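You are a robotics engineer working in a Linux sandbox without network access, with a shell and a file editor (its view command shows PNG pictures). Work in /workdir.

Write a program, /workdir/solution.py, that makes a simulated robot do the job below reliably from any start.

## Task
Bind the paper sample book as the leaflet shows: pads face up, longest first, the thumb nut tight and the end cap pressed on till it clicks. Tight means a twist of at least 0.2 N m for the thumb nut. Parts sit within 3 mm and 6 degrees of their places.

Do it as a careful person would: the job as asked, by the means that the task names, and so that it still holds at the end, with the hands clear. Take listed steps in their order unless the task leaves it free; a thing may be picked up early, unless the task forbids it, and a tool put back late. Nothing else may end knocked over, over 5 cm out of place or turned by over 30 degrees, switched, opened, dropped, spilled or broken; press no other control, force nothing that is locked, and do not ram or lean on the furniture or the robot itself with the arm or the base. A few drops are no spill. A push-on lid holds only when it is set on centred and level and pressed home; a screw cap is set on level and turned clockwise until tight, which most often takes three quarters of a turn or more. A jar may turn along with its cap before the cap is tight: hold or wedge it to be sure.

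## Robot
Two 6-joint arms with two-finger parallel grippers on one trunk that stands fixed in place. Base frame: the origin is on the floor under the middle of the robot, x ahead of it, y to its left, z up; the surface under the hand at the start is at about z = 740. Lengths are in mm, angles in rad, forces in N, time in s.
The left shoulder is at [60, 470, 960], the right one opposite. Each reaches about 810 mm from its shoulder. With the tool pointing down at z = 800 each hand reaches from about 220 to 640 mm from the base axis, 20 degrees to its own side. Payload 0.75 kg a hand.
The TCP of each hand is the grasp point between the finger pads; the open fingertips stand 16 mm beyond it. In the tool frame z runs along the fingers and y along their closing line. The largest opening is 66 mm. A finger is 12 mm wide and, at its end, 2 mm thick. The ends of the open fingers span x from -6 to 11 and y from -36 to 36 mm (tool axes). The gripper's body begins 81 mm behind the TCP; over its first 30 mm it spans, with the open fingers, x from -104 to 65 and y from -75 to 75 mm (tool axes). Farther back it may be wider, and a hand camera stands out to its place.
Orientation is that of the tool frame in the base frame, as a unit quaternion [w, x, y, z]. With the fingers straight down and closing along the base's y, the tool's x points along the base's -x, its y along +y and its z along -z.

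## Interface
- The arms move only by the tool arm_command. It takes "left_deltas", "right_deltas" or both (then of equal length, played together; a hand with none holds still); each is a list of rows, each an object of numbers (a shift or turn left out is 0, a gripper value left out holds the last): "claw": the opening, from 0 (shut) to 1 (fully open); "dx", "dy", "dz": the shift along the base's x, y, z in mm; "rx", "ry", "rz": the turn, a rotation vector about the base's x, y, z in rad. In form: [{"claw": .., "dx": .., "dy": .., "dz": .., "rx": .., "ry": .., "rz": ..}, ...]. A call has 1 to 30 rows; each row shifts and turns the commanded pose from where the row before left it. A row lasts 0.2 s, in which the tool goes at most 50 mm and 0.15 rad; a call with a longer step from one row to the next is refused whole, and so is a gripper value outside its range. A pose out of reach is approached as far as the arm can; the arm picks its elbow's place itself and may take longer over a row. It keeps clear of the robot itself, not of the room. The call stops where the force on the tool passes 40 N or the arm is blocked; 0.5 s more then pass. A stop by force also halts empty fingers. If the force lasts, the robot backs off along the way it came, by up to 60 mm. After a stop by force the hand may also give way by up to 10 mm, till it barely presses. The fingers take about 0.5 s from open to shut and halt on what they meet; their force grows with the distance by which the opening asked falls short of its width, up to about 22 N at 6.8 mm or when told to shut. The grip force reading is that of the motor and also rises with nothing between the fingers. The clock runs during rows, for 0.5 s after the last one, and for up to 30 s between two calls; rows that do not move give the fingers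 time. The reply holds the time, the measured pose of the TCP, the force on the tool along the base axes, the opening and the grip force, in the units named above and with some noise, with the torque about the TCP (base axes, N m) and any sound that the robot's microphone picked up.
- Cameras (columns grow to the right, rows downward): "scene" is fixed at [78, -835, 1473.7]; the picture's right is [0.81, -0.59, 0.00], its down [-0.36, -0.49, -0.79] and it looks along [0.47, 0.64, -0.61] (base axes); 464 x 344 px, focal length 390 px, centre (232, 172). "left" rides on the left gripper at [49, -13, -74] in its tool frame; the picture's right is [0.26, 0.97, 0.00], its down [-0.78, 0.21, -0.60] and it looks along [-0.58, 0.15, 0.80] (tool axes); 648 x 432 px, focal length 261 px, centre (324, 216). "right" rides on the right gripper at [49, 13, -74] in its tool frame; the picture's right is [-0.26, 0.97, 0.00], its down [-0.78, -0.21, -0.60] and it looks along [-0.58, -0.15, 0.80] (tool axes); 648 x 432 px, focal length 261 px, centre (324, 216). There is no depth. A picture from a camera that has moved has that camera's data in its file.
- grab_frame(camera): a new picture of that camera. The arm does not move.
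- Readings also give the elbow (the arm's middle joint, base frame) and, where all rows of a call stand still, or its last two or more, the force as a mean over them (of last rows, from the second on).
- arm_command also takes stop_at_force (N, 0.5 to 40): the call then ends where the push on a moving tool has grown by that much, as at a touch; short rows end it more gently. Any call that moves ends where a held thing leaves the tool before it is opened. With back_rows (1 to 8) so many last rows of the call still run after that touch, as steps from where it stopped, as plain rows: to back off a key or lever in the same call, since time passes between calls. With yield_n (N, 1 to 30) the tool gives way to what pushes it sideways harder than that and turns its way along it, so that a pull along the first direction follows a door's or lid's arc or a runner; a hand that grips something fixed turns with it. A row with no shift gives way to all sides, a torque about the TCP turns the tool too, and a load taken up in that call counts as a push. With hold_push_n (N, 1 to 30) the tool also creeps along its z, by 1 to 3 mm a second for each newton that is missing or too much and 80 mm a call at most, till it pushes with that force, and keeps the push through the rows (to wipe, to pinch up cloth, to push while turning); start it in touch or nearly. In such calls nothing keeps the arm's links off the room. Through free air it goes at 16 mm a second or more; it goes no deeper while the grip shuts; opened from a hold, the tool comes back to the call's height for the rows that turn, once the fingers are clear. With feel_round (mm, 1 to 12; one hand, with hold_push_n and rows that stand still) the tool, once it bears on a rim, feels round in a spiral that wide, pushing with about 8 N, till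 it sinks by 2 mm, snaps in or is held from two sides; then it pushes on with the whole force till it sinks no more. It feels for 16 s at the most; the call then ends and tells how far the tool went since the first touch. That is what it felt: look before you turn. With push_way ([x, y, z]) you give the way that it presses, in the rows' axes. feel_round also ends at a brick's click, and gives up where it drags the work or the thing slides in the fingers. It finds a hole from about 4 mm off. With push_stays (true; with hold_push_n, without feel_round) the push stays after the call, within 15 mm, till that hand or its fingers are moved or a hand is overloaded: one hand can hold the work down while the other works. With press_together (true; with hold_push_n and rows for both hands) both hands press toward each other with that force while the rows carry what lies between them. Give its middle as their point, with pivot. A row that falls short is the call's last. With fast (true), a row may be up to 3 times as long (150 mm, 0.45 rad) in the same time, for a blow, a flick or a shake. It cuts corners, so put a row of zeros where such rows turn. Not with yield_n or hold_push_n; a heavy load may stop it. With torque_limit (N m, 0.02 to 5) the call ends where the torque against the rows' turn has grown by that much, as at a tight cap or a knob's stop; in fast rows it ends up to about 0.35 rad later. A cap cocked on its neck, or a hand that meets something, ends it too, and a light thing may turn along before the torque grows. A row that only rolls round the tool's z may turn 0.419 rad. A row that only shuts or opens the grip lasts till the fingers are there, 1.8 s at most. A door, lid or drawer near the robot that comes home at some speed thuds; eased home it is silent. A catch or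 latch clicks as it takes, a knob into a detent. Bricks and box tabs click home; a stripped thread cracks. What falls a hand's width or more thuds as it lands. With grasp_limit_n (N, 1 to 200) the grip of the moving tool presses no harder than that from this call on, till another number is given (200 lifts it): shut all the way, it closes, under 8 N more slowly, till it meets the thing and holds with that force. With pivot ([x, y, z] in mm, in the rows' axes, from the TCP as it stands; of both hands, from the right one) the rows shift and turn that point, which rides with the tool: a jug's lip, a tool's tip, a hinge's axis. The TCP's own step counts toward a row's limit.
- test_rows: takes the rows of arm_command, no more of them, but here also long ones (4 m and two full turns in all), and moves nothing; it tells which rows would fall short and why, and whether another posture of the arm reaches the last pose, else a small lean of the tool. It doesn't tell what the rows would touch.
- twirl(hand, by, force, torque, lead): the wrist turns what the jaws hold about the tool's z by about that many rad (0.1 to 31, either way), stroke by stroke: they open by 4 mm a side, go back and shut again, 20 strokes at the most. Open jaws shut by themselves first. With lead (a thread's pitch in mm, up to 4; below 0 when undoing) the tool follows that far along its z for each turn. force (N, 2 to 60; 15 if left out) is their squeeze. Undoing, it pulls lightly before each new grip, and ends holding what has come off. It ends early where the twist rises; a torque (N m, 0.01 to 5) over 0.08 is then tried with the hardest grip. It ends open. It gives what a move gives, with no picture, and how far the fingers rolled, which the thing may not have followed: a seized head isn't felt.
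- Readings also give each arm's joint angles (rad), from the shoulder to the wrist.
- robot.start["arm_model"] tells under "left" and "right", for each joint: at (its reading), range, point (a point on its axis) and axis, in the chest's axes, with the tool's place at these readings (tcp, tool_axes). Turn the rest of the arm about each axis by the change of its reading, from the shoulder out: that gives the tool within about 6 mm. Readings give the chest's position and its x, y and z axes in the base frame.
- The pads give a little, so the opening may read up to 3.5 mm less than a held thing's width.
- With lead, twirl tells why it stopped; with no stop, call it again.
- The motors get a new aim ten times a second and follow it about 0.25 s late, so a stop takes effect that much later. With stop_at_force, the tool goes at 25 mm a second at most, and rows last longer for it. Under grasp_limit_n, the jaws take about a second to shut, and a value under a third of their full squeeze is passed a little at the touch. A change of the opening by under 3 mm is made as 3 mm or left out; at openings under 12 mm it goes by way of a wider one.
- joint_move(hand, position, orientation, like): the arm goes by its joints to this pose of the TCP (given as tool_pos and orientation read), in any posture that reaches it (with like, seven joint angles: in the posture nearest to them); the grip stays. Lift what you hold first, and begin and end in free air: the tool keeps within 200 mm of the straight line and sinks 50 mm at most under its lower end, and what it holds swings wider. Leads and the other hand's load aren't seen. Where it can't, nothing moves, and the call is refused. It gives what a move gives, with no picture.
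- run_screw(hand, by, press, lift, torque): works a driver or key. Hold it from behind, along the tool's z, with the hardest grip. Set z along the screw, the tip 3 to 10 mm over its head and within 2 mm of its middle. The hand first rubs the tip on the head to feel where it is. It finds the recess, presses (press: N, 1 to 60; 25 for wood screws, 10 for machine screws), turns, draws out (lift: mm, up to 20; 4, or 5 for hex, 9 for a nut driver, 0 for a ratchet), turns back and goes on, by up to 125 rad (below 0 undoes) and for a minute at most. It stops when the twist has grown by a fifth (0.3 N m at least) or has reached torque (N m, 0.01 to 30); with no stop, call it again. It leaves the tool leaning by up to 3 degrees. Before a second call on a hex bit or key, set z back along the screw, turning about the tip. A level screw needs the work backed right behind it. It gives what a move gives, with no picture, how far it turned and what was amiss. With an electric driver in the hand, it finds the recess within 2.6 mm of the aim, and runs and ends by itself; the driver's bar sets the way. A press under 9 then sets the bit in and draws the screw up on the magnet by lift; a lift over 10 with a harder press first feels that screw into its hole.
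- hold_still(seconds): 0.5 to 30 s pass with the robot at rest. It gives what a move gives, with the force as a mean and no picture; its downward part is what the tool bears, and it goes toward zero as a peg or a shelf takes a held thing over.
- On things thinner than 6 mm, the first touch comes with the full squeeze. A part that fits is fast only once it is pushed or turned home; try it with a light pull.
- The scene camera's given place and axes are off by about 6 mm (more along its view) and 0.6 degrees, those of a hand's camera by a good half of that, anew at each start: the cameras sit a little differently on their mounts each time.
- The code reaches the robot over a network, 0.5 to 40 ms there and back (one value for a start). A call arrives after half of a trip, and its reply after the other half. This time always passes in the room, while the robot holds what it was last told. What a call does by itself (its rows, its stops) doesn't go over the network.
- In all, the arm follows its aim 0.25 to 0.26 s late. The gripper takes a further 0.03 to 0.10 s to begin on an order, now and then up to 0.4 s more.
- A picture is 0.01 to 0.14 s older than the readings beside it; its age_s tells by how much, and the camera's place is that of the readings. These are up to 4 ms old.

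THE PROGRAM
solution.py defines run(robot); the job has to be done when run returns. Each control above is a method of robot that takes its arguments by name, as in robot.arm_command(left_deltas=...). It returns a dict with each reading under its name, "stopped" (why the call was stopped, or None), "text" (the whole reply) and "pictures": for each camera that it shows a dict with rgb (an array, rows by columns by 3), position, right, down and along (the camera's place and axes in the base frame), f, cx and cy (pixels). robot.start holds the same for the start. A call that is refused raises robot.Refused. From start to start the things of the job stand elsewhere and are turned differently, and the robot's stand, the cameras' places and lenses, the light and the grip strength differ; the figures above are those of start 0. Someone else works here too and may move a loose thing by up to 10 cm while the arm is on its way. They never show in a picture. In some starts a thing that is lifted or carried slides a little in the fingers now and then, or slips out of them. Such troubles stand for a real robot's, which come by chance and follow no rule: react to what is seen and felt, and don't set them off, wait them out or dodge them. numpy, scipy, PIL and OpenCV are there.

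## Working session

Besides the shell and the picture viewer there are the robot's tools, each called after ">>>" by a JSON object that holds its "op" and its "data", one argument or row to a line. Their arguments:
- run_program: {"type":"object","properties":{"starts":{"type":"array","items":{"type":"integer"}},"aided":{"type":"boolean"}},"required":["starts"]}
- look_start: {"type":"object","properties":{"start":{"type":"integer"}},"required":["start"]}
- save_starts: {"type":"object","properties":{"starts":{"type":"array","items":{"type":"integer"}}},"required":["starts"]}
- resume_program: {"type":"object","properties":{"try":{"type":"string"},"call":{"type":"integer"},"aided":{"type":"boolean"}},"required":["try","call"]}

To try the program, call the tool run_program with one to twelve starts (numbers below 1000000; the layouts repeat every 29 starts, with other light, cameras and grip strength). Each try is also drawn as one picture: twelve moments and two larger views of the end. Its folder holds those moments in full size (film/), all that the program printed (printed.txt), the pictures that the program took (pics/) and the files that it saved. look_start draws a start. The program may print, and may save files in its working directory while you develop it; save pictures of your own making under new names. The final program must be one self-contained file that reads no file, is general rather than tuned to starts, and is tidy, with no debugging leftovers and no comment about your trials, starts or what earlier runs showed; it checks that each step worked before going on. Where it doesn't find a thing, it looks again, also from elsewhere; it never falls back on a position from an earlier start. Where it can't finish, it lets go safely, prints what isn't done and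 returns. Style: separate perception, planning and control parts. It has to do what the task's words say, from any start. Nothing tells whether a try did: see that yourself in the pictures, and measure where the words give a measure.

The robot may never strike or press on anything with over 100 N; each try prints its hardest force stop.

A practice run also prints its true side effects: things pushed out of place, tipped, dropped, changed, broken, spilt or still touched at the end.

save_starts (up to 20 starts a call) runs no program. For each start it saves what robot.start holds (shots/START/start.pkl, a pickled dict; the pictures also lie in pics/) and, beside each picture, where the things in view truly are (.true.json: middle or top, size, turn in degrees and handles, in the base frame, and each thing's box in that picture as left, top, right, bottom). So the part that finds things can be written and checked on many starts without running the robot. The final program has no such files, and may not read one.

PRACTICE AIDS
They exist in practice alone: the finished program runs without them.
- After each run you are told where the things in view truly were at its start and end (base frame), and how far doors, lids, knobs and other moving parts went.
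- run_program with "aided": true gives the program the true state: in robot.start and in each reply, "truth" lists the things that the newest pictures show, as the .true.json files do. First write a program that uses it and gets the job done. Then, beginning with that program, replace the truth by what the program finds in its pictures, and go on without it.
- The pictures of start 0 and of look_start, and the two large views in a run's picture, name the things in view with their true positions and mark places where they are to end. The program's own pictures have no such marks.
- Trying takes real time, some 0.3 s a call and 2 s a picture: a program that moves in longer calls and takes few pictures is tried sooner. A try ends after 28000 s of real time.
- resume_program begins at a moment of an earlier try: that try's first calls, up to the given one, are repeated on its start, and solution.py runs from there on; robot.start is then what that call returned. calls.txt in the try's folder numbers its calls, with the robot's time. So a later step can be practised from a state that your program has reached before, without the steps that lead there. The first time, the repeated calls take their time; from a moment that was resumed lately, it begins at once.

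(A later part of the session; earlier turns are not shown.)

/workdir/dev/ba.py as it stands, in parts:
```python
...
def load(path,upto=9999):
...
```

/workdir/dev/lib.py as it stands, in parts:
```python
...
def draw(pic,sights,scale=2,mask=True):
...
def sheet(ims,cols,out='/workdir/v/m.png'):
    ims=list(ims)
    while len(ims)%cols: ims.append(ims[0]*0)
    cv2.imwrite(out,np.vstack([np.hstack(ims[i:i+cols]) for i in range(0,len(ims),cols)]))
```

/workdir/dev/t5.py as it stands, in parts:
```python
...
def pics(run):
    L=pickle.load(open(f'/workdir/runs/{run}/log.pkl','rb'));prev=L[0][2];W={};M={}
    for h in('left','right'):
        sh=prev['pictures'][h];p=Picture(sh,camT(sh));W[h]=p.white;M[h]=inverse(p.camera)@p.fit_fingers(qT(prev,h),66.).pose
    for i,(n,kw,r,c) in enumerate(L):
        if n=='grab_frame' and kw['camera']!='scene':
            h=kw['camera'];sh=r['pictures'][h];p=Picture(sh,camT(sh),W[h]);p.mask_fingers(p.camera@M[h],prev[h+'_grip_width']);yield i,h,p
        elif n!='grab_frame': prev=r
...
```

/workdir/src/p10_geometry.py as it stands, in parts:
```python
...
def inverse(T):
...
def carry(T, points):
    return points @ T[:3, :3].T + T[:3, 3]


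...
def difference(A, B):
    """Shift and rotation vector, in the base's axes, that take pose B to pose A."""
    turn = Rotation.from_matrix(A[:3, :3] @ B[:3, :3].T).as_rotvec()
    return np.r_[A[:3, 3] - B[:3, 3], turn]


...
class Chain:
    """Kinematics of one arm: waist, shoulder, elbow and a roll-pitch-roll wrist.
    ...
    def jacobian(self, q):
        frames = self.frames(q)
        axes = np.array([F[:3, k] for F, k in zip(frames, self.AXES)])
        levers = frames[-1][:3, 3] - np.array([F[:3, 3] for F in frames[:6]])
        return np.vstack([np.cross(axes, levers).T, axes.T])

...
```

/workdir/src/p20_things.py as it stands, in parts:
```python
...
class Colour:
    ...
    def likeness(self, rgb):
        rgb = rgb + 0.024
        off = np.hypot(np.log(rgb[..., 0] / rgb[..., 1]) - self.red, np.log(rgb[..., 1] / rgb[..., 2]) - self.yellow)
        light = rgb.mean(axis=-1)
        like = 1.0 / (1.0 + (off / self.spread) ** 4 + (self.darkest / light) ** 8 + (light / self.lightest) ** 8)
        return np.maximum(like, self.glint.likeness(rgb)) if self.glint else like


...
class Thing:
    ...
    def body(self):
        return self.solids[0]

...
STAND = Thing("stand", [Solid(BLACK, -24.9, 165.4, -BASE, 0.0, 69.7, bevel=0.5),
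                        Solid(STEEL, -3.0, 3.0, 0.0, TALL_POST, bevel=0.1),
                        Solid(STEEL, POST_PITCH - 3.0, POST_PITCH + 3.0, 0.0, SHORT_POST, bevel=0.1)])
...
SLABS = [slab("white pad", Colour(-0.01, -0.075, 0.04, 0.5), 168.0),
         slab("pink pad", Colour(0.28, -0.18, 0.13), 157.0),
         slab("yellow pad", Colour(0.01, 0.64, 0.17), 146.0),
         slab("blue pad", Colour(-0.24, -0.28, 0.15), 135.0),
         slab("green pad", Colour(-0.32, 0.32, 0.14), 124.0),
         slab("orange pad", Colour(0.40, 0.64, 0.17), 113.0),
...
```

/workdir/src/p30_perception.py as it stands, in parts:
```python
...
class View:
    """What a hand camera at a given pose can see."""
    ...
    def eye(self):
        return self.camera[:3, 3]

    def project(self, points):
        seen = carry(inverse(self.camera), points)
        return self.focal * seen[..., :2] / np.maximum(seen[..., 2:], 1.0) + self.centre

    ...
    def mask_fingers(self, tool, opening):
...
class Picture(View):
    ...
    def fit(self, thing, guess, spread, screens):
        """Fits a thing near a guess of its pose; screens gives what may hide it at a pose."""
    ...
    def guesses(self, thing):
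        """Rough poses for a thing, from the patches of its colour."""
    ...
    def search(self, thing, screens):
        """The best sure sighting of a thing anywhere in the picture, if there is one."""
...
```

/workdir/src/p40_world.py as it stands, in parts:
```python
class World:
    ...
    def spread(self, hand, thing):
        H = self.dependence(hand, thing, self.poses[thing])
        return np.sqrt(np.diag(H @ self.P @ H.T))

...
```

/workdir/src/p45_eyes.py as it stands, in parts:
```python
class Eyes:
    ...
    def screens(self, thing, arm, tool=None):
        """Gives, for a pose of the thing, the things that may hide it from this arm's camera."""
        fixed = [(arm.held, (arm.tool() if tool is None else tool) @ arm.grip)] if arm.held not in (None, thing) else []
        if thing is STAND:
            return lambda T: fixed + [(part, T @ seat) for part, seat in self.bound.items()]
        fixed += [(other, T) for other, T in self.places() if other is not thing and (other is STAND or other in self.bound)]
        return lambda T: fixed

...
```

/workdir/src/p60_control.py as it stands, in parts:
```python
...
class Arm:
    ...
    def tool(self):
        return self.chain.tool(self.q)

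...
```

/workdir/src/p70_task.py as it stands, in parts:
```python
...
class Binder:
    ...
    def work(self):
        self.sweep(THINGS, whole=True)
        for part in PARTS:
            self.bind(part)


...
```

View /workdir/runs/012_start17/film.png

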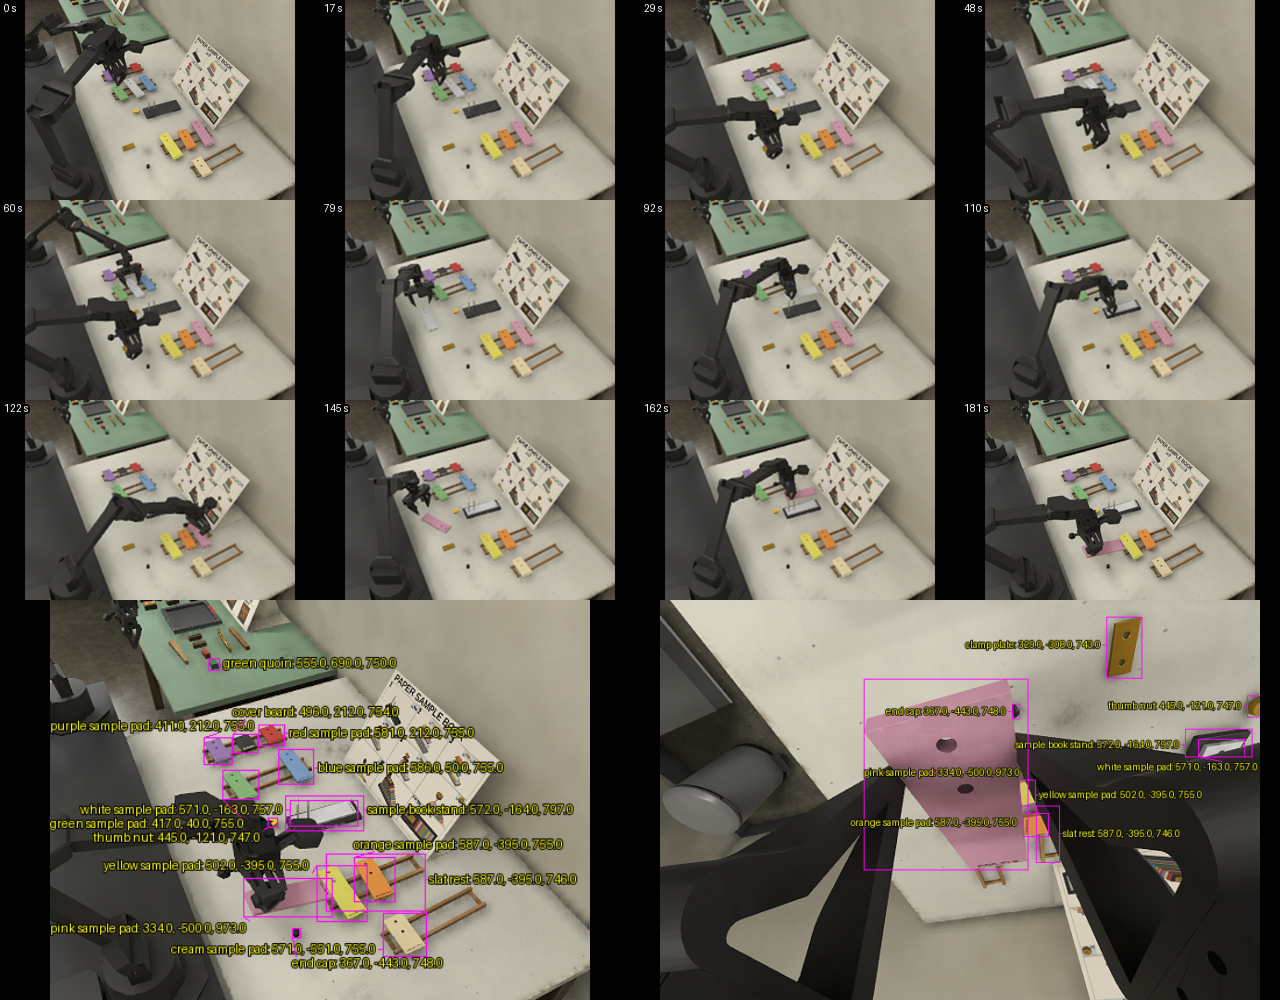

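```bash
cd /workdir && grep observe runs/012_start17/notes.txt | awk 'NR>0' | grep -E "stand|pink|white" | cut -c1-150; ls runs/012_start17/pics | tr '\n' ' ' | cut -c1-1500
```

```text
  14.0 #12   < observe r pink sh1.00 sc0.82 sp0.03 mk1.00 (659.7,-335.9,726.0 y-97.2 s0.1)
  15.5 #14   < observe r stand sh1.00 sc0.99 sp0.04 mk0.91 (503.1,-150.7,754.0 y-3.7 s0.1)
  17.4 #16   < observe r stand sh1.00 sc0.96 sp0.05 mk0.95 (511.0,-156.4,754.0 y-5.3 s0.1)
  17.4 #16   < observe r pink sh0.44 sc0.98 sp0.03 mk1.00 (688.8,-330.5,752.0 y-93.7 s0.1)
  19.6 #18   < observe r stand sh1.00 sc0.86 sp0.03 mk0.83 (511.3,-155.8,754.0 y-5.5 s0.1)
  19.6 #18   < observe r pink sh0.72 sc0.95 sp0.03 mk1.00 (687.9,-330.7,752.0 y-93.9 s0.1)
  21.9 #20   < observe r pink sh1.00 sc0.97 sp0.02 mk1.00 (686.4,-332.6,752.0 y-94.0 s0.1)
  23.7 #22   < observe r pink sh0.88 sc0.94 sp0.02 mk1.00 (686.3,-332.2,752.0 y-94.0 s0.1)
  25.3 #24   < observe r stand sh0.46 sc0.99 sp0.05 mk1.00 (515.4,-146.5,738.0 y-5.7 s0.0)
  26.9 #26   < observe r pink sh1.00 sc0.99 sp0.02 mk1.00 (684.7,-333.6,752.0 y-94.1 s0.1)
  40.0 #38    < observe r stand sh0.57 sc1.00 sp0.04 mk1.00 (510.6,-158.1,754.0 y-6.0 s0.0)
  40.0 #38    < observe r pink sh1.00 sc0.95 sp0.02 mk1.00 (683.9,-332.8,752.0 y-94.2 s0.1)
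  41.4 #40    < observe r stand sh1.00 sc1.00 sp0.07 mk0.91 (509.2,-158.7,753.9 y-5.6 s0.0)
  44.0 #42    < observe r stand sh1.00 sc0.86 sp0.03 mk0.89 (509.5,-158.0,753.8 y-5.7 s0.1)
  45.4 #44    < observe r stand sh1.00 sc0.86 sp0.09 mk0.77 (509.3,-157.7,753.8 y-5.7 s0.0)
  45.4 #44    < observe r pink sh0.67 sc0.94 sp0.03 mk1.00 (684.4,-332.7,751.9 y-94.1 s0.1)
  47.8 #46    < observe r pink sh1.00 sc0.95 sp0.02 mk1.00 (684.4,-332.6,752.0 y-94.0 s0.1)
  49.5 #48    < observe r pink sh0.84 sc0.98 sp0.02 mk1.00 (684.2,-332.5,752.0 y-94.0 s0.1)
  51.1 #50    < observe r stand sh0.46 sc0.97 sp0.02 mk0.90 (511.7,-158.8,754.4 y-5.5 s4.0)
  52.8 #52    < observe r pink sh1.00 sc0.99 sp0.02 mk1.00 (683.8,-332.7,752.0 y-94.0 s0.1)
  56.2 #55    < observe l white sh0.62 sc0.59 sp0.04 mk1.00 (498.7,113.3,749.9 y-83.2 s0.0)
  58.5 #57     < observe l white sh0.76 sc0.98 sp0.05 mk1.00 (499.4,116.2,752.0 y-83.2 s0.0)
  79.0 #73     < observe r white sh1.00 sc0.95 sp0.09 mk1.00 (308.3,-27.1,740.0 y-90.3 s0.0)
  88.9 #82     < observe r stand sh0.39 sc1.00 sp0.03 mk0.85 (509.2,-157.7,754.3 y-5.3 s2.4)
  96.2 #90     < observe r stand sh0.41 sc1.00 sp0.02 mk0.97 (509.3,-157.5,754.3 y-5.3 s1.3)
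 112.4 #105     < observe r stand sh0.80 sc0.98 sp0.02 mk0.92 (508.6,-157.3,753.7 y-5.6 s0.7)
 114.1 #107    < observe r pink sh0.92 sc0.99 sp0.02 mk1.00 (683.2,-332.1,752.0 y-93.9 s0.1)
 123.4 #116    < observe r pink sh0.88 sc1.00 sp0.02 mk1.00 (665.9,-331.3,752.0 y-94.2 s0.0)
 126.0 #118    < observe r pink sh0.92 sc1.00 sp0.02 mk1.00 (666.0,-331.2,752.0 y-94.2 s0.0)
 127.7 #120   < observe r pink sh0.45 sc1.00 sp0.02 mk0.00 (665.3,-331.5,752.0 y-94.2 s0.0)
 146.6 #137    < observe r pink sh0.88 sc0.98 sp0.02 mk1.00 (365.8,-199.7,740.1 y120.0 s0.0)
 147.7 #139   < observe r pink sh1.00 sc0.98 sp0.02 mk1.00 (365.6,-199.7,740.0 y119.6 s0.0)
 158.7 #148    < observe r stand sh0.40 sc1.00 sp0.02 mk0.93 (508.4,-156.7,753.7 y-5.8 s0.7)
 166.6 #156    < observe r stand sh0.38 sc1.00 sp0.02 mk0.87 (508.5,-156.8,753.8 y-5.8 s0.7)
 178.9 #168    < observe r stand sh0.42 sc0.91 sp0.01 mk0.53 (649.4,-170.6,749.6 y174.6 s1.6)
000_left.json 000_left.png 000_right.json 000_right.png 000_scene.json 000_scene.png 003_left.json 003_left.png 006_left.json 006_left.png 008_left.json 008_left.png 010_left.json 010_left.png 014_right.json 014_right.png 016_right.json 016_right.png 019_right.json 019_right.png 021_right.json 021_right.png 023_right.json 023_right.png 026_right.json 026_right.png 028_right.json 028_right.png 030_right.json 030_right.png 034_left.json 034_left.png 036_left.json 036_left.png 038_left.json 038_left.png 041_left.json 041_left.png 044_right.json 044_right.png 047_right.json 047_right.png 049_right.json 049_right.png 051_right.json 051_right.png 054_right.json 054_right.png 056_right.json 056_right.png 058_right.json 058_right.png 060_right.json 060_right.png 064_left.json 064_left.png 066_left.json 066_left.png 074_left.json 074_left.png 077_left.json 077_left.png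 086_right.json 086_right.png 093_right.json 093_right.png 096_right.json 096_right.png 102_right.json 102_right.png 105_right.json 105_right.png 114_right.json 114_right.png 117_right.json 117_right.png 123_right.json 123_right.png 125_right.json 125_right.png 136_right.json 136_right.png 138_right.json 138_right.png 140_right.json 140_right.png 148_right.json 148_right.png 153_right.json 153_right.png 160_right.json 160_right.png 162_right.json 162_right.png 169_right.json 169_right.png 172_right.json 172_right.png 178_right.json 178_right.png 181_right.json 181_right.png 191_right.json 191_right.png 194_right.json 194
```

```bash
cd /workdir && cat > dev/replay.py <<'E'
"""replay a logged run through the current sources; hooks may be added by the importer"""
from lib import *
import lib,os
class Done(BaseException): pass
class Fake:
    class Refused(Exception): pass
    def __init__(s,run,stop=10**9):
        s.L=pickle.load(open(f'/workdir/runs/{run}/log.pkl','rb'));s.i=0;s.start=s.L[0][2];s.stop=stop
    def __getattr__(s,name):
        def call(**kw):
            s.i+=1
            if s.i>=len(s.L) or s.i>s.stop: raise Done
            n,k,r,_=s.L[s.i]
            if n!=name: print('diverged at',s.i,name,n);raise Done
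            if isinstance(r,str): raise s.Refused(r)
            return r
        return call
def replay(run,stop=10**9,onpic=None):
    R=Fake(run,stop);B=Binder(R)
    if onpic:
        f=B.eyes.picture
        def g(arm,*a,**k):
            p=f(arm,*a,**k);onpic(R.i,B,arm,p);return p
        B.eyes.picture=g
    try: B.work()
    except (Done,Stuck): pass
    return B
E
cat > dev/r1.py <<'E'
from replay import *
ims=[]
def on(i,B,arm,p):
    if i in(82,87,90,97,100,148,153,156,165,168):
        S=B.world.poses[STAND];g=p.fit(STAND,S,[2.]*3+[.02]*3,B.eyes.screens(STAND,arm));h=p.fit(arm.held,arm.tool()@arm.grip,[2.]*3+[.06]*3,B.eyes.screens(arm.held,arm))
        print(i,difference(inverse(S)@h.pose,np.eye(4))*[1,1,1,57,57,57],g and (np.array([g.share,g.score]),difference(inverse(g.pose)@h.pose,np.eye(4))*[1,1,1,57,57,57]))
        im=draw(p,[g,h],2)
        for x,z in((0,100),(28,73)):
            u=p.project(carry(S,np.array([x,0,z])));cv2.drawMarker(im,tuple(np.round((u+.5)*2-.5).astype(int).tolist()),(255,0,0),cv2.MARKER_CROSS,9)
        im=im[100:740,330:970].copy();cv2.putText(im,str(i),(5,25),0,.8,(0,0,255),2);ims.append(cv2.resize(im,(480,480),interpolation=cv2.INTER_AREA))
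replay('012_start17',onpic=on);sheet(ims,4)
E
cd dev && time python3 r1.py
```

```text
82 [-23.14 -21.55 117.63  -1.38   0.56  -0.02] (array([0.4, 1. ]), array([-24.04, -17.91, 118.41,  -2.81,   0.78,   0.02]))
87 [  1.18   0.84 100.58  -0.07   0.2   -0.07] (array([0.24, 1.  ]), array([  2.82,   4.28, 100.84,  -2.15,   0.87,   0.22]))
90 [-21.74 -20.03 121.07   0.49   1.48  -0.04] (array([0.4, 1. ]), array([-21.4 , -15.77, 121.79,  -1.52,   1.51,   0.2 ]))
97 [-0.75 -1.06 95.96 -0.2  -0.03  0.01] (array([0.24, 1.  ]), array([ 1.09,  0.04, 95.94, -0.97,  0.85,  0.17]))
100 [-0.62 -0.87 66.96  0.16  0.03 -0.36] (array([0.41, 1.  ]), array([ 0.34, -0.45, 67.31, -0.7 ,  0.77, -0.15]))
148 [-19.63 -21.21 125.2    0.39   0.04  -0.14] (array([0.4, 1. ]), array([-20.63, -20.8 , 125.28,   0.19,   0.27,  -0.13]))
153 [  1.36   0.59 101.23   2.06   6.93  -0.7 ] (array([0.22, 1.  ]), array([  1.92,   1.16, 100.46,   1.69,   7.24,  -0.82]))
156 [-34.45 -34.38 124.69  -0.17   0.61  -0.01] (array([0.38, 1.  ]), array([-35.84, -34.1 , 124.37,  -0.01,   0.66,  -0.1 ]))
165 [  1.09  -0.03 101.28   0.44  -0.21  -0.06] (array([0.22, 1.  ]), array([  1.75,   0.03, 101.09,   0.12,  -0.02,  -0.03]))
168 [-47.33 -49.54 127.35   0.45  -0.12   0.03] (array([0.4, 0.8]), array([-46.84, -49.12, 127.6 ,   0.41,   0.17,   0.11]))
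real	0m21.534s
user	0m28.139s
sys	0m0.720s
```

View /workdir/v/m.png

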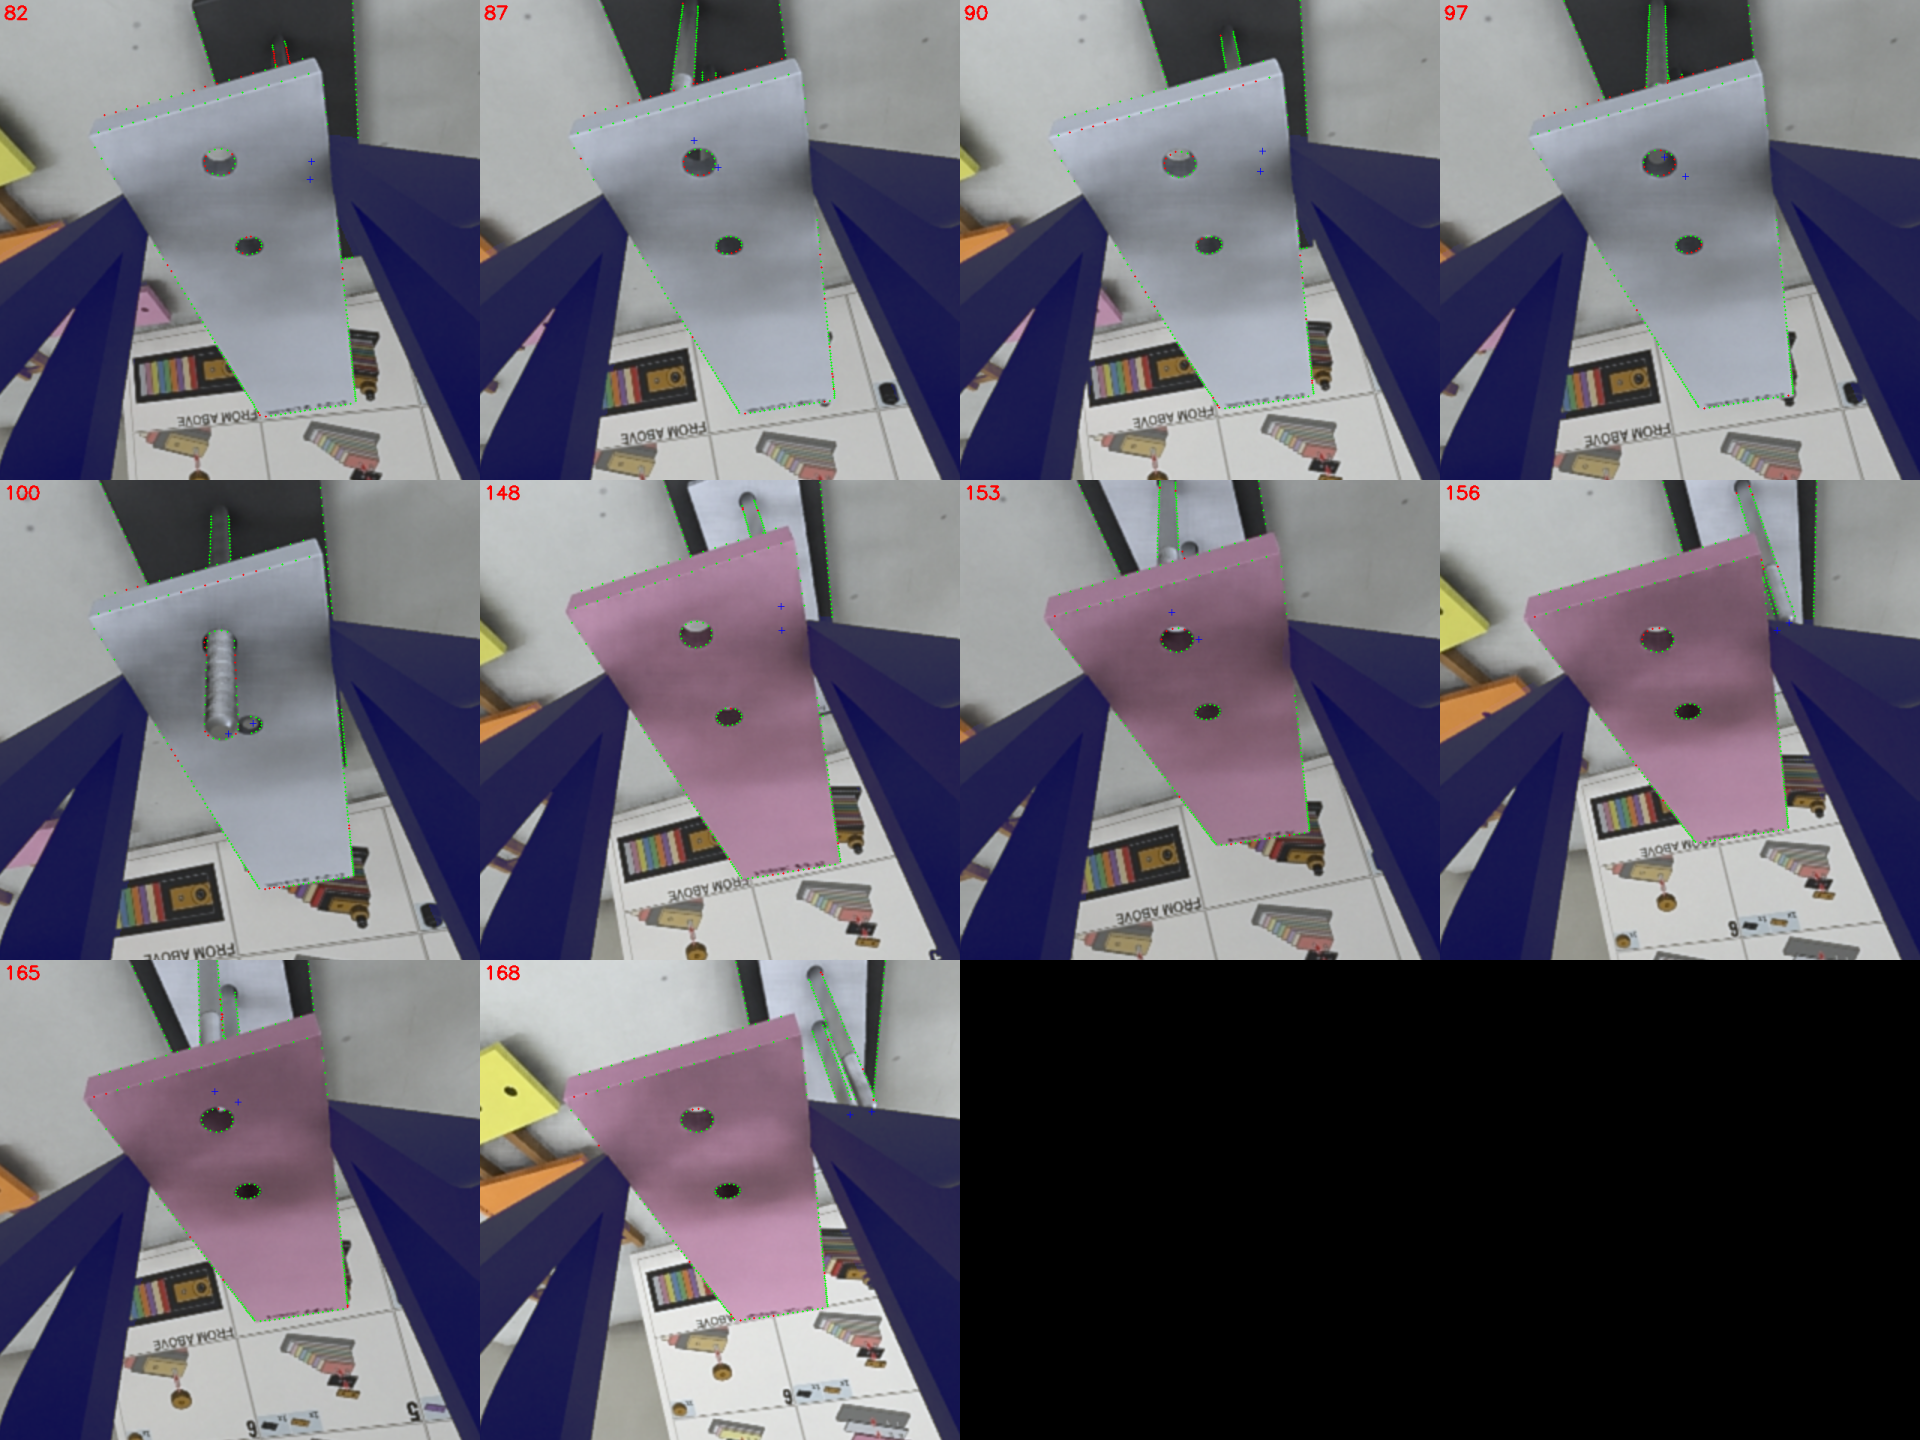

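```bash
cd /workdir/dev && cat > m1.py <<'E'
from lib import *
M=pickle.load(open(f'/workdir/runs/{sys.argv[1]}/moves.pkl','rb'))
np.set_printoptions(precision=1,linewidth=220,formatter={'float':lambda x:f'{x:6.1f}'})
for h,i,b,aim,way,q,lag in M:
    want=aim-lag[:,0]-way*lag[:,1]
    print(h[0],f'{i:3d}','want',(want-b)[[0,1,2,4]]*1e3,'err',(q-want)[[0,1,2,4]]*1e3,'lag',(aim-q)[[0,1,2,4]]*1e3,'model',lag[[0,1,2]].ravel()*1e3)
E
python3 m1.py 012_start17
```

```text
l  58 want [ -18.6   67.4  -45.9  -37.5] err [  -0.9    7.6    7.3   -3.2] lag [  -1.6   -6.6  -16.3   -3.3] model [   0.0    2.5  -16.0   17.0   -4.0    5.0]
l  59 want [  -2.7   11.5  -22.3   -1.8] err [   1.4    4.1   -5.7    1.7] lag [  -3.0  -10.6  -10.5   -5.0] model [   0.7    2.3  -21.7   15.2   -9.7    6.4]
l  67 want [   1.5   57.1   10.9  -48.1] err [   0.3   -0.7    3.1   -5.1] lag [   2.1   -8.2   -4.2    0.7] model [   0.0    2.4  -23.6   14.7   -7.0    5.9]
r  74 want [ -10.4   14.1   62.3  -85.6] err [  -0.5   10.7  -10.9    8.4] lag [  -2.0   -9.7   11.9  -14.9] model [   0.0    2.5  -16.0   17.0   -4.0    5.0]
r  75 want [  -0.8   -2.2   19.8  -25.8] err [   0.3    1.7   10.3  -11.1] lag [  -2.4  -40.3    1.5   -3.7] model [   0.4    2.4  -24.1   14.5    4.6    7.1]
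r  83 want [ -21.0   87.9 -135.6   -1.7] err [   0.8   -0.7    6.1    1.3] lag [  -3.1   -8.9  -11.3   -1.0] model [   0.2    2.4  -25.0   15.4    1.4    6.5]
r  84 want [  -1.2    7.1    9.4  -23.0] err [  -0.9   -1.2    7.9   -6.7] lag [  -2.1   -7.7   -0.7   -4.6] model [  -0.5    2.5  -24.4   15.5   -2.0    9.2]
r  85 want [   0.9    1.2   -7.9    6.7] err [  -0.6    2.5   -3.1    0.8] lag [   3.0  -10.7   -8.4   -1.4] model [  -0.0    2.5  -23.8   15.6   -5.8    5.7]
r  91 want [  -1.8   96.4 -135.0   12.6] err [  -0.7   -1.3    0.2   -1.4] lag [  -1.7   -8.0   -9.7    0.3] model [   0.3    2.8  -24.8   15.4   -4.7    4.9]
r  92 want [   0.6    8.8   13.8  -19.7] err [   3.1    3.1   -5.9    1.6] lag [   0.4  -11.3    6.0   -5.9] model [   0.8    2.7  -23.8   15.6   -4.8    4.9]
r  93 want [  -3.1   -3.1    5.9   -1.6] err [   2.9    3.3   -4.5    1.1] lag [  -5.2  -44.0    9.7   -6.7] model [  -0.7    1.7  -25.3   15.4   -1.8    7.1]
r  94 want [  -2.9   -3.3    4.5   -1.1] err [  -0.3    1.9   11.9   -5.8] lag [  -3.7  -45.7   -4.4   -0.3] model [  -1.7    2.3  -26.9   16.9   -0.4    7.9]
r  95 want [   0.3   -1.9  -11.9    5.8] err [  -0.4    2.4   -3.3    1.5] lag [  -1.2  -47.3   -6.0   -0.7] model [  -1.6    2.2  -27.6   17.3   -2.1    7.3]
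r 110 want [   5.0   36.9   -9.8  -25.6] err [  -0.4   -3.3    2.9    6.1] lag [   1.0   -7.5  -10.2  -10.4] model [  -1.6    2.2  -28.4   17.6   -0.7    6.5]
r 121 want [   9.3   27.2   45.3  -61.9] err [  -3.5  -12.9   30.0  -23.9] lag [   4.4    5.2  -25.8   14.0] model [  -1.4    2.3  -26.0   18.2   -2.9    7.1]
r 122 want [   5.8   23.2  -27.4   10.8] err [   0.5    5.0   13.7   -5.6] lag [   3.7   -0.7  -30.5   11.5] model [   1.3    2.8  -16.1   20.4  -14.4    2.4]
r 123 want [  -0.5   -5.0  -13.7    5.6] err [   1.2   -0.4   11.2   -9.0] lag [  -2.9  -38.2  -39.4   20.2] model [   1.1    2.8  -18.6   20.0  -20.5    7.7]
r 132 want [  -4.2   47.9   11.0  -50.1] err [  -0.3    6.7  -10.1    6.5] lag [  -2.5   -5.4   -3.3   -3.2] model [   0.5    3.3  -18.4   19.8  -22.2    8.8]
r 140 want [   9.9   72.7   18.7  -87.3] err [   3.3    0.2   -5.0   -0.2] lag [   0.7   -5.0    0.2   -2.5] model [   0.8    3.3  -23.4   18.5  -14.9   10.0]
r 141 want [  -0.0   17.1    4.5  -16.4] err [  -0.0   -0.9    0.2   -4.2] lag [  -1.5   -4.2   -1.3    1.7] model [  -1.5    2.4  -23.5   18.5  -11.0   10.0]
r 149 want [   5.9  124.7 -173.5   49.1] err [  -3.8    3.2   -4.7    8.0] lag [   4.6   -7.7  -16.4    4.6] model [  -1.5    2.4  -23.1   18.6  -11.2   10.0]
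r 150 want [   3.7    4.3   18.4  -28.9] err [   3.3   -0.8    3.8   -1.2] lag [   1.1   -6.8   -3.2   -2.3] model [   1.7    2.8  -25.7   18.1   -8.0    8.5]
r 151 want [  -3.3    0.8   -3.8    1.2] err [   2.0   -0.4    0.6   -0.3] lag [  -4.9   -6.7  -17.4    5.3] model [  -0.3    2.6  -25.2   18.2   -9.9    6.9]
r 157 want [   1.6  174.0 -252.0   65.2] err [  -0.7    2.6   -5.0    5.8] lag [   3.0   -9.5  -12.1   -0.6] model [  -1.2    3.5  -25.1   18.2  -10.1    7.1]
r 158 want [   0.7    6.4   16.7  -25.5] err [  -0.6    1.1    0.2   -2.9] lag [   3.5  -10.5    0.3   -4.3] model [  -0.6    3.5  -27.3   17.9   -5.9    6.4]
r 159 want [   0.6   -1.1   -0.2    2.9] err [  -0.5    0.5    0.7    1.2] lag [   3.8  -46.2   -6.7   -0.9] model [  -0.2    3.5  -27.9   17.8   -6.0    6.3]
r 160 want [   0.5   -0.5   -0.7   -1.2] err [   1.3   -0.1   -1.4   -7.1] lag [   2.2  -46.1  -11.0    2.1] model [  -0.0    3.6  -28.1   18.0   -6.0    6.3]
r 161 want [  -1.3    0.1    1.4    7.1] err [  -1.8   -0.8    4.3   -2.4] lag [  -2.2  -27.3   -3.8    3.3] model [  -0.5    3.5  -28.1   18.0   -5.5    6.0]
r 162 want [   1.8    0.8   -4.3    2.4] err [   1.6   -0.3    2.0    1.1] lag [   1.6   -9.7  -14.1    1.0] model [   0.3    2.9  -28.1   18.0   -7.0    5.0]
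r 163 want [  -1.6    0.3   -2.0   -1.1] err [   0.8   -0.2    1.9   -4.5] lag [  -3.5   -9.7  -15.0    2.0] model [  -0.1    2.6  -28.0   18.1   -7.7    5.4]
```

```bash
cd /workdir/dev && cat > m2.py <<'E'
from lib import *
run=sys.argv[1]
M=pickle.load(open(f'/workdir/runs/{run}/moves.pkl','rb'));L=pickle.load(open(f'/workdir/runs/{run}/log.pkl','rb'));st=L[0][2]
C={h:Chain(st['arm_model'][h],st['chest position']) for h in('left','right')}
np.set_printoptions(precision=1,linewidth=220,formatter={'float':lambda x:f'{x:6.1f}'})
for h,i,b,aim,way,q,lag in M:
    r=L[i][2];J=C[h].jacobian(q);tau=J.T@np.r_[np.array(r[h+'_force'])/1e3,r[h+'_ft_torque']]
    print(h[0],f'{i:3d}','moved',(q-b)[[0,1,2,4]]*1e3,'lag',(aim-q)*1e3,'tau*10',-tau*10,'q',q[[1,2,4]]*10)
E
python3 m2.py 012_start17
```

```text
l  58 moved [ -19.5   75.1  -38.6  -40.7] lag [  -1.6   -6.6  -16.3   -5.0   -3.3    0.4] tau*10 [  13.9  -18.7  -59.5   -3.8  -44.6   -0.8] q [   9.5   10.7    9.0]
l  59 moved [  -1.3   15.6  -27.9   -0.1] lag [  -3.0  -10.6  -10.5   -6.5   -5.0    4.3] tau*10 [  11.1  -22.3  -62.4   -4.5  -44.2   -0.1] q [   9.7   10.4    9.0]
l  67 moved [   1.8   56.4   14.0  -53.1] lag [   2.1   -8.2   -4.2   -3.7    0.7   -2.3] tau*10 [   2.7   29.4   21.4    1.9    4.7    0.1] q [   9.5   11.1    7.6]
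r  74 moved [ -10.9   24.8   51.4  -77.3] lag [  -2.0   -9.7   11.9   -3.7  -14.9    7.0] tau*10 [  -3.3   27.5   20.4   -0.6    1.9   -0.6] q [   8.8   11.8   12.9]
r  75 moved [  -0.4   -0.5   30.1  -36.9] lag [  -2.4  -40.3    1.5    0.7   -3.7   -3.2] tau*10 [  -5.8   -6.5   21.7   -0.7   20.3    0.3] q [   8.8   12.1   12.5]
r  83 moved [ -20.2   87.1 -129.5   -0.4] lag [  -3.1   -8.9  -11.3    4.8   -1.0   -3.3] tau*10 [   3.5  -27.1  -62.1   -3.7  -42.4    0.3] q [   7.3   10.6   12.8]
r  84 moved [  -2.1    5.9   17.3  -29.7] lag [  -2.1   -7.7   -0.7   -2.5   -4.6    7.2] tau*10 [  -3.7   23.1   18.3    0.7    3.2    0.3] q [   7.4   10.8   12.5]
r  85 moved [   0.3    3.7  -11.0    7.5] lag [   3.0  -10.7   -8.4   -4.3   -1.4    5.0] tau*10 [  12.5  -26.7  -62.0   -1.3  -41.1    0.5] q [   7.4   10.7   12.6]
r  91 moved [  -2.5   95.0 -134.8   11.3] lag [  -1.7   -8.0   -9.7   -2.9    0.3    0.9] tau*10 [   8.4  -22.4  -57.9   -4.1  -38.1   -0.7] q [   7.0   11.2   12.2]
r  92 moved [   3.6   11.9    7.8  -18.1] lag [   0.4  -11.3    6.0   -0.2   -5.9    4.1] tau*10 [  -1.1   30.7   24.5    1.7    4.9    0.2] q [   7.1   11.3   12.0]
r  93 moved [  -0.2    0.2    1.4   -0.5] lag [  -5.2  -44.0    9.7    0.7   -6.7   -2.4] tau*10 [ -11.5   11.4   48.0    1.2   37.2    0.1] q [   7.1   11.3   12.0]
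r  94 moved [  -3.1   -1.4   16.4   -7.0] lag [  -3.7  -45.7   -4.4   -2.8   -0.3   -2.4] tau*10 [  -9.6    9.4   54.2    0.4   39.8   -0.3] q [   7.1   11.4   11.9]
r  95 moved [  -0.2    0.5  -15.3    7.4] lag [  -1.2  -47.3   -6.0   -3.1   -0.7   -0.7] tau*10 [  -0.2  -38.6  -26.9   -2.7   -3.5    0.1] q [   7.1   11.3   12.0]
r 110 moved [   4.6   33.5   -6.8  -19.5] lag [   1.0   -7.5  -10.2   -0.2  -10.4   -2.1] tau*10 [   8.0   -8.3  -47.8   -0.0  -36.5   -0.7] q [   9.1   11.0    7.6]
r 121 moved [   5.8   14.2   75.3  -85.8] lag [   4.4    5.2  -25.8    0.4   14.0   -1.3] tau*10 [   1.3   30.0   22.8   -0.4    8.1   -0.5] q [  11.4    6.2   14.0]
r 122 moved [   6.2   28.2  -13.7    5.3] lag [   3.7   -0.7  -30.5   -2.2   11.5    5.8] tau*10 [  -4.5  -31.4  -56.6    1.3  -50.3    0.1] q [  11.6    6.1   14.1]
r 123 moved [   0.7   -5.4   -2.5   -3.5] lag [  -2.9  -38.2  -39.4   -1.1   20.2    2.7] tau*10 [  -0.5  -20.1   10.0    0.5   25.6    0.4] q [  11.6    6.0   14.1]
r 132 moved [  -4.5   54.6    0.8  -43.6] lag [  -2.5   -5.4   -3.3    2.9   -3.2   -4.3] tau*10 [   1.2   17.6    3.1    2.1   -6.6    0.0] q [   7.1   15.4   10.4]
r 140 moved [  13.3   72.9   13.7  -87.5] lag [   0.7   -5.0    0.2    2.4   -2.5   -2.0] tau*10 [   8.3   26.4   23.0    0.9    3.7    0.1] q [   5.2   18.9    7.4]
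r 141 moved [  -0.0   16.2    4.8  -20.6] lag [  -1.5   -4.2   -1.3    0.6    1.7   -0.3] tau*10 [  -1.6   10.1   -6.0   -1.5   -5.4   -0.7] q [   5.4   18.9    7.2]
r 149 moved [   2.1  127.9 -178.3   57.1] lag [   4.6   -7.7  -16.4   -6.8    4.6   -1.9] tau*10 [   7.7  -27.6  -61.7   -2.9  -39.1   -0.0] q [   7.0   11.1   12.3]
r 150 moved [   7.0    3.5   22.2  -30.2] lag [   1.1   -6.8   -3.2   -1.6   -2.3    0.5] tau*10 [   1.9   30.9   25.6    2.5    5.5   -0.2] q [   7.1   11.3   12.0]
r 151 moved [  -1.4    0.4   -3.2    1.0] lag [  -4.9   -6.7  -17.4    6.2    5.3   -2.7] tau*10 [   2.4  -23.9  -58.2   -4.0  -37.2   -0.2] q [   7.1   11.3   12.0]
r 157 moved [   0.9  176.7 -257.0   71.0] lag [   3.0   -9.5  -12.1   -6.1   -0.6    2.3] tau*10 [  11.8  -21.1  -58.6   -3.6  -36.3    0.5] q [   6.4   12.4   10.9]
r 158 moved [   0.1    7.5   16.9  -28.5] lag [   3.5  -10.5    0.3   -7.0   -4.3    5.0] tau*10 [   2.8   24.8   21.6    3.5    4.4   -0.4] q [   6.5   12.6   10.6]
r 159 moved [   0.1   -0.5    0.5    4.1] lag [   3.8  -46.2   -6.7   -0.2   -0.9    2.4] tau*10 [   6.5  -37.5  -27.2   -2.2   -4.2    0.4] q [   6.5   12.6   10.7]
r 160 moved [   1.8   -0.6   -2.0   -8.3] lag [   2.2  -46.1  -11.0    2.5    2.1   -1.4] tau*10 [  -9.5   -7.8   37.6    1.7   30.9   -0.2] q [   6.5   12.6   10.6]
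r 161 moved [  -3.1   -0.7    5.6    4.7] lag [  -2.2  -27.3   -3.8    1.4    3.3   -1.5] tau*10 [  -9.8   12.4   35.9    2.4   25.3    0.4] q [   6.5   12.6   10.6]
r 162 moved [   3.5    0.5   -2.3    3.5] lag [   1.6   -9.7  -14.1   -0.3    1.0    1.3] tau*10 [  10.0  -23.9  -55.1   -4.2  -31.8    0.0] q [   6.5   12.6   10.7]
r 163 moved [  -0.9    0.1   -0.1   -5.5] lag [  -3.5   -9.7  -15.0   -3.4    2.0   -0.2] tau*10 [  -2.0   -2.0  -13.7   -3.5  -10.4   -0.1] q [   6.5   12.6   10.6]
```

```bash
cd /workdir/dev && cat > r2.py <<'E'
from replay import *
ims=[]
def on(i,B,arm,p):
    if i in(24,50):
        S=B.world.poses[STAND];sp=B.world.spread(arm.hand,STAND);g=p.fit(STAND,S,sp+([1.5]*3+[.01]*3),B.eyes.screens(STAND,arm));print(i,sp,difference(g.pose,S),g.score,g.share,g.marks)
        g2=p.search(STAND,B.eyes.screens(STAND,arm));print(g2 and difference(g2.pose,S))
        ims.append(draw(p,[g],1))
    if i<10:
        W=SLABS[0];im=draw(p,[],1);m=(W.body.colour.likeness(cv2.blur(p.image,(3,3)))>.5);im[m]=(0,0,255);ims.append(im)
        for g in p.guesses(W):
            s=p.fit(W,g,[5,5,8,.05,.05,.08],lambda T:[]);print(i,g[:3,3],s and np.array([s.share,s.score,s.spill,s.marks]))
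replay('012_start17',stop=52,onpic=on);sheet(ims,3)
E
python3 r2.py
```

```text
5 [524.65 -30.86 746.  ] [0.61 0.15 0.07 0.01]
5 [477.76 101.05 746.  ] [0.57 0.15 0.07 0.05]
7 [548.1  -35.48 746.  ] [0.67 0.12 0.28 0.01]
7 [512.    99.78 746.  ] [0.8  0.1  0.35 0.01]
24 [1.11 0.87 1.13 0.   0.   0.  ] [ 0.6  -0.31 -3.13 -0.02  0.   -0.  ] 0.4117647058823529 0.4777777777777778 0.6
[ 1.95 -2.3  -0.14 -0.07  0.01  0.01]
50 [1.01 0.72 0.95 0.   0.   0.  ] [ 0.63 -0.77 -1.31 -0.01 -0.   -0.  ] 0.3817892411175896 0.4722222222222222 0.5454545454545454
[ 2.57 -0.97  0.41 -0.07  0.    0.  ]
```

View /workdir/v/m.png

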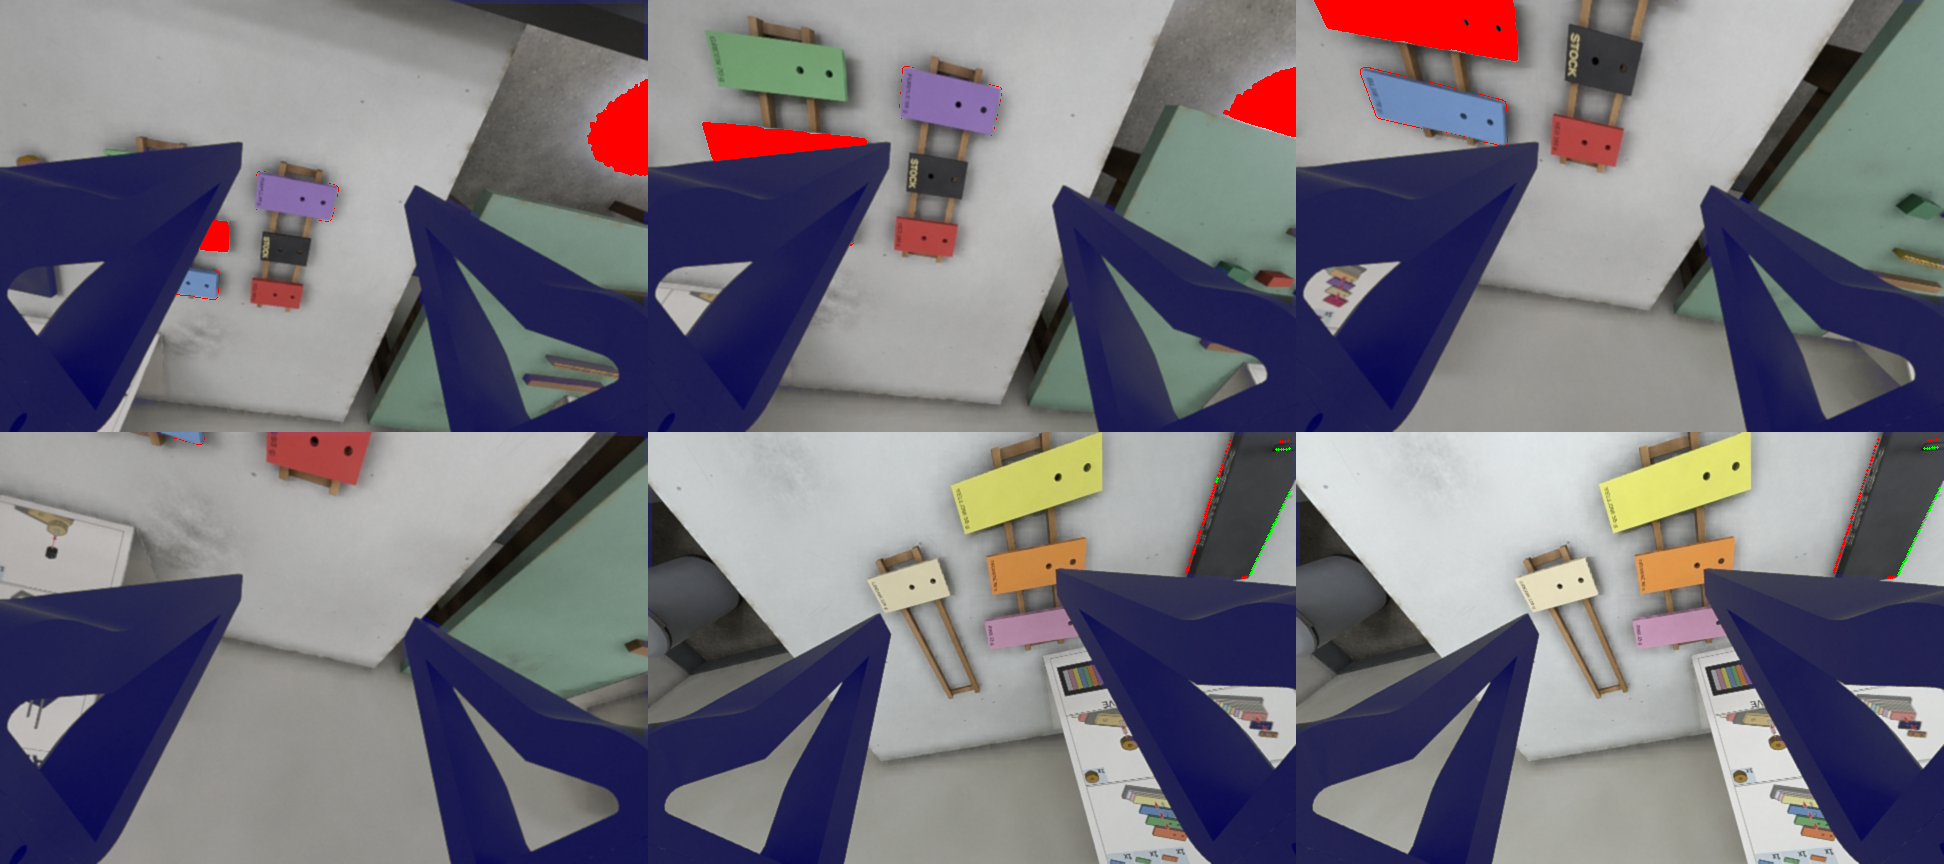

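```bash
cd /workdir/dev && cat > r2.py <<'E'
from replay import *
ims=[]
def on(i,B,arm,p):
    if i in(24,):
        S=B.world.poses[STAND];sp=B.world.spread(arm.hand,STAND);g=p.fit(STAND,S,[.01]*3+[.0001]*3,B.eyes.screens(STAND,arm))
        ims.append(draw(p,[g],4)[:640,-640:])
        g2=p.search(STAND,B.eyes.screens(STAND,arm));ims.append(draw(p,[g2],4)[:640,-640:])
        for o in(0,66):
            v=View(B.eyes.shots['right'],p.camera);v.mask_fingers(arm.tool(),o);ims.append(cv2.resize(cv2.cvtColor(v.clear*255,cv2.COLOR_GRAY2BGR),(640,640)));print(v.clear.mean())
replay('012_start17',stop=26,onpic=on);sheet([cv2.resize(i,(480,480),interpolation=cv2.INTER_AREA) for i in ims],4)
E
python3 r2.py
```

```text
0.6271362025605853
0.6318515660722451
```

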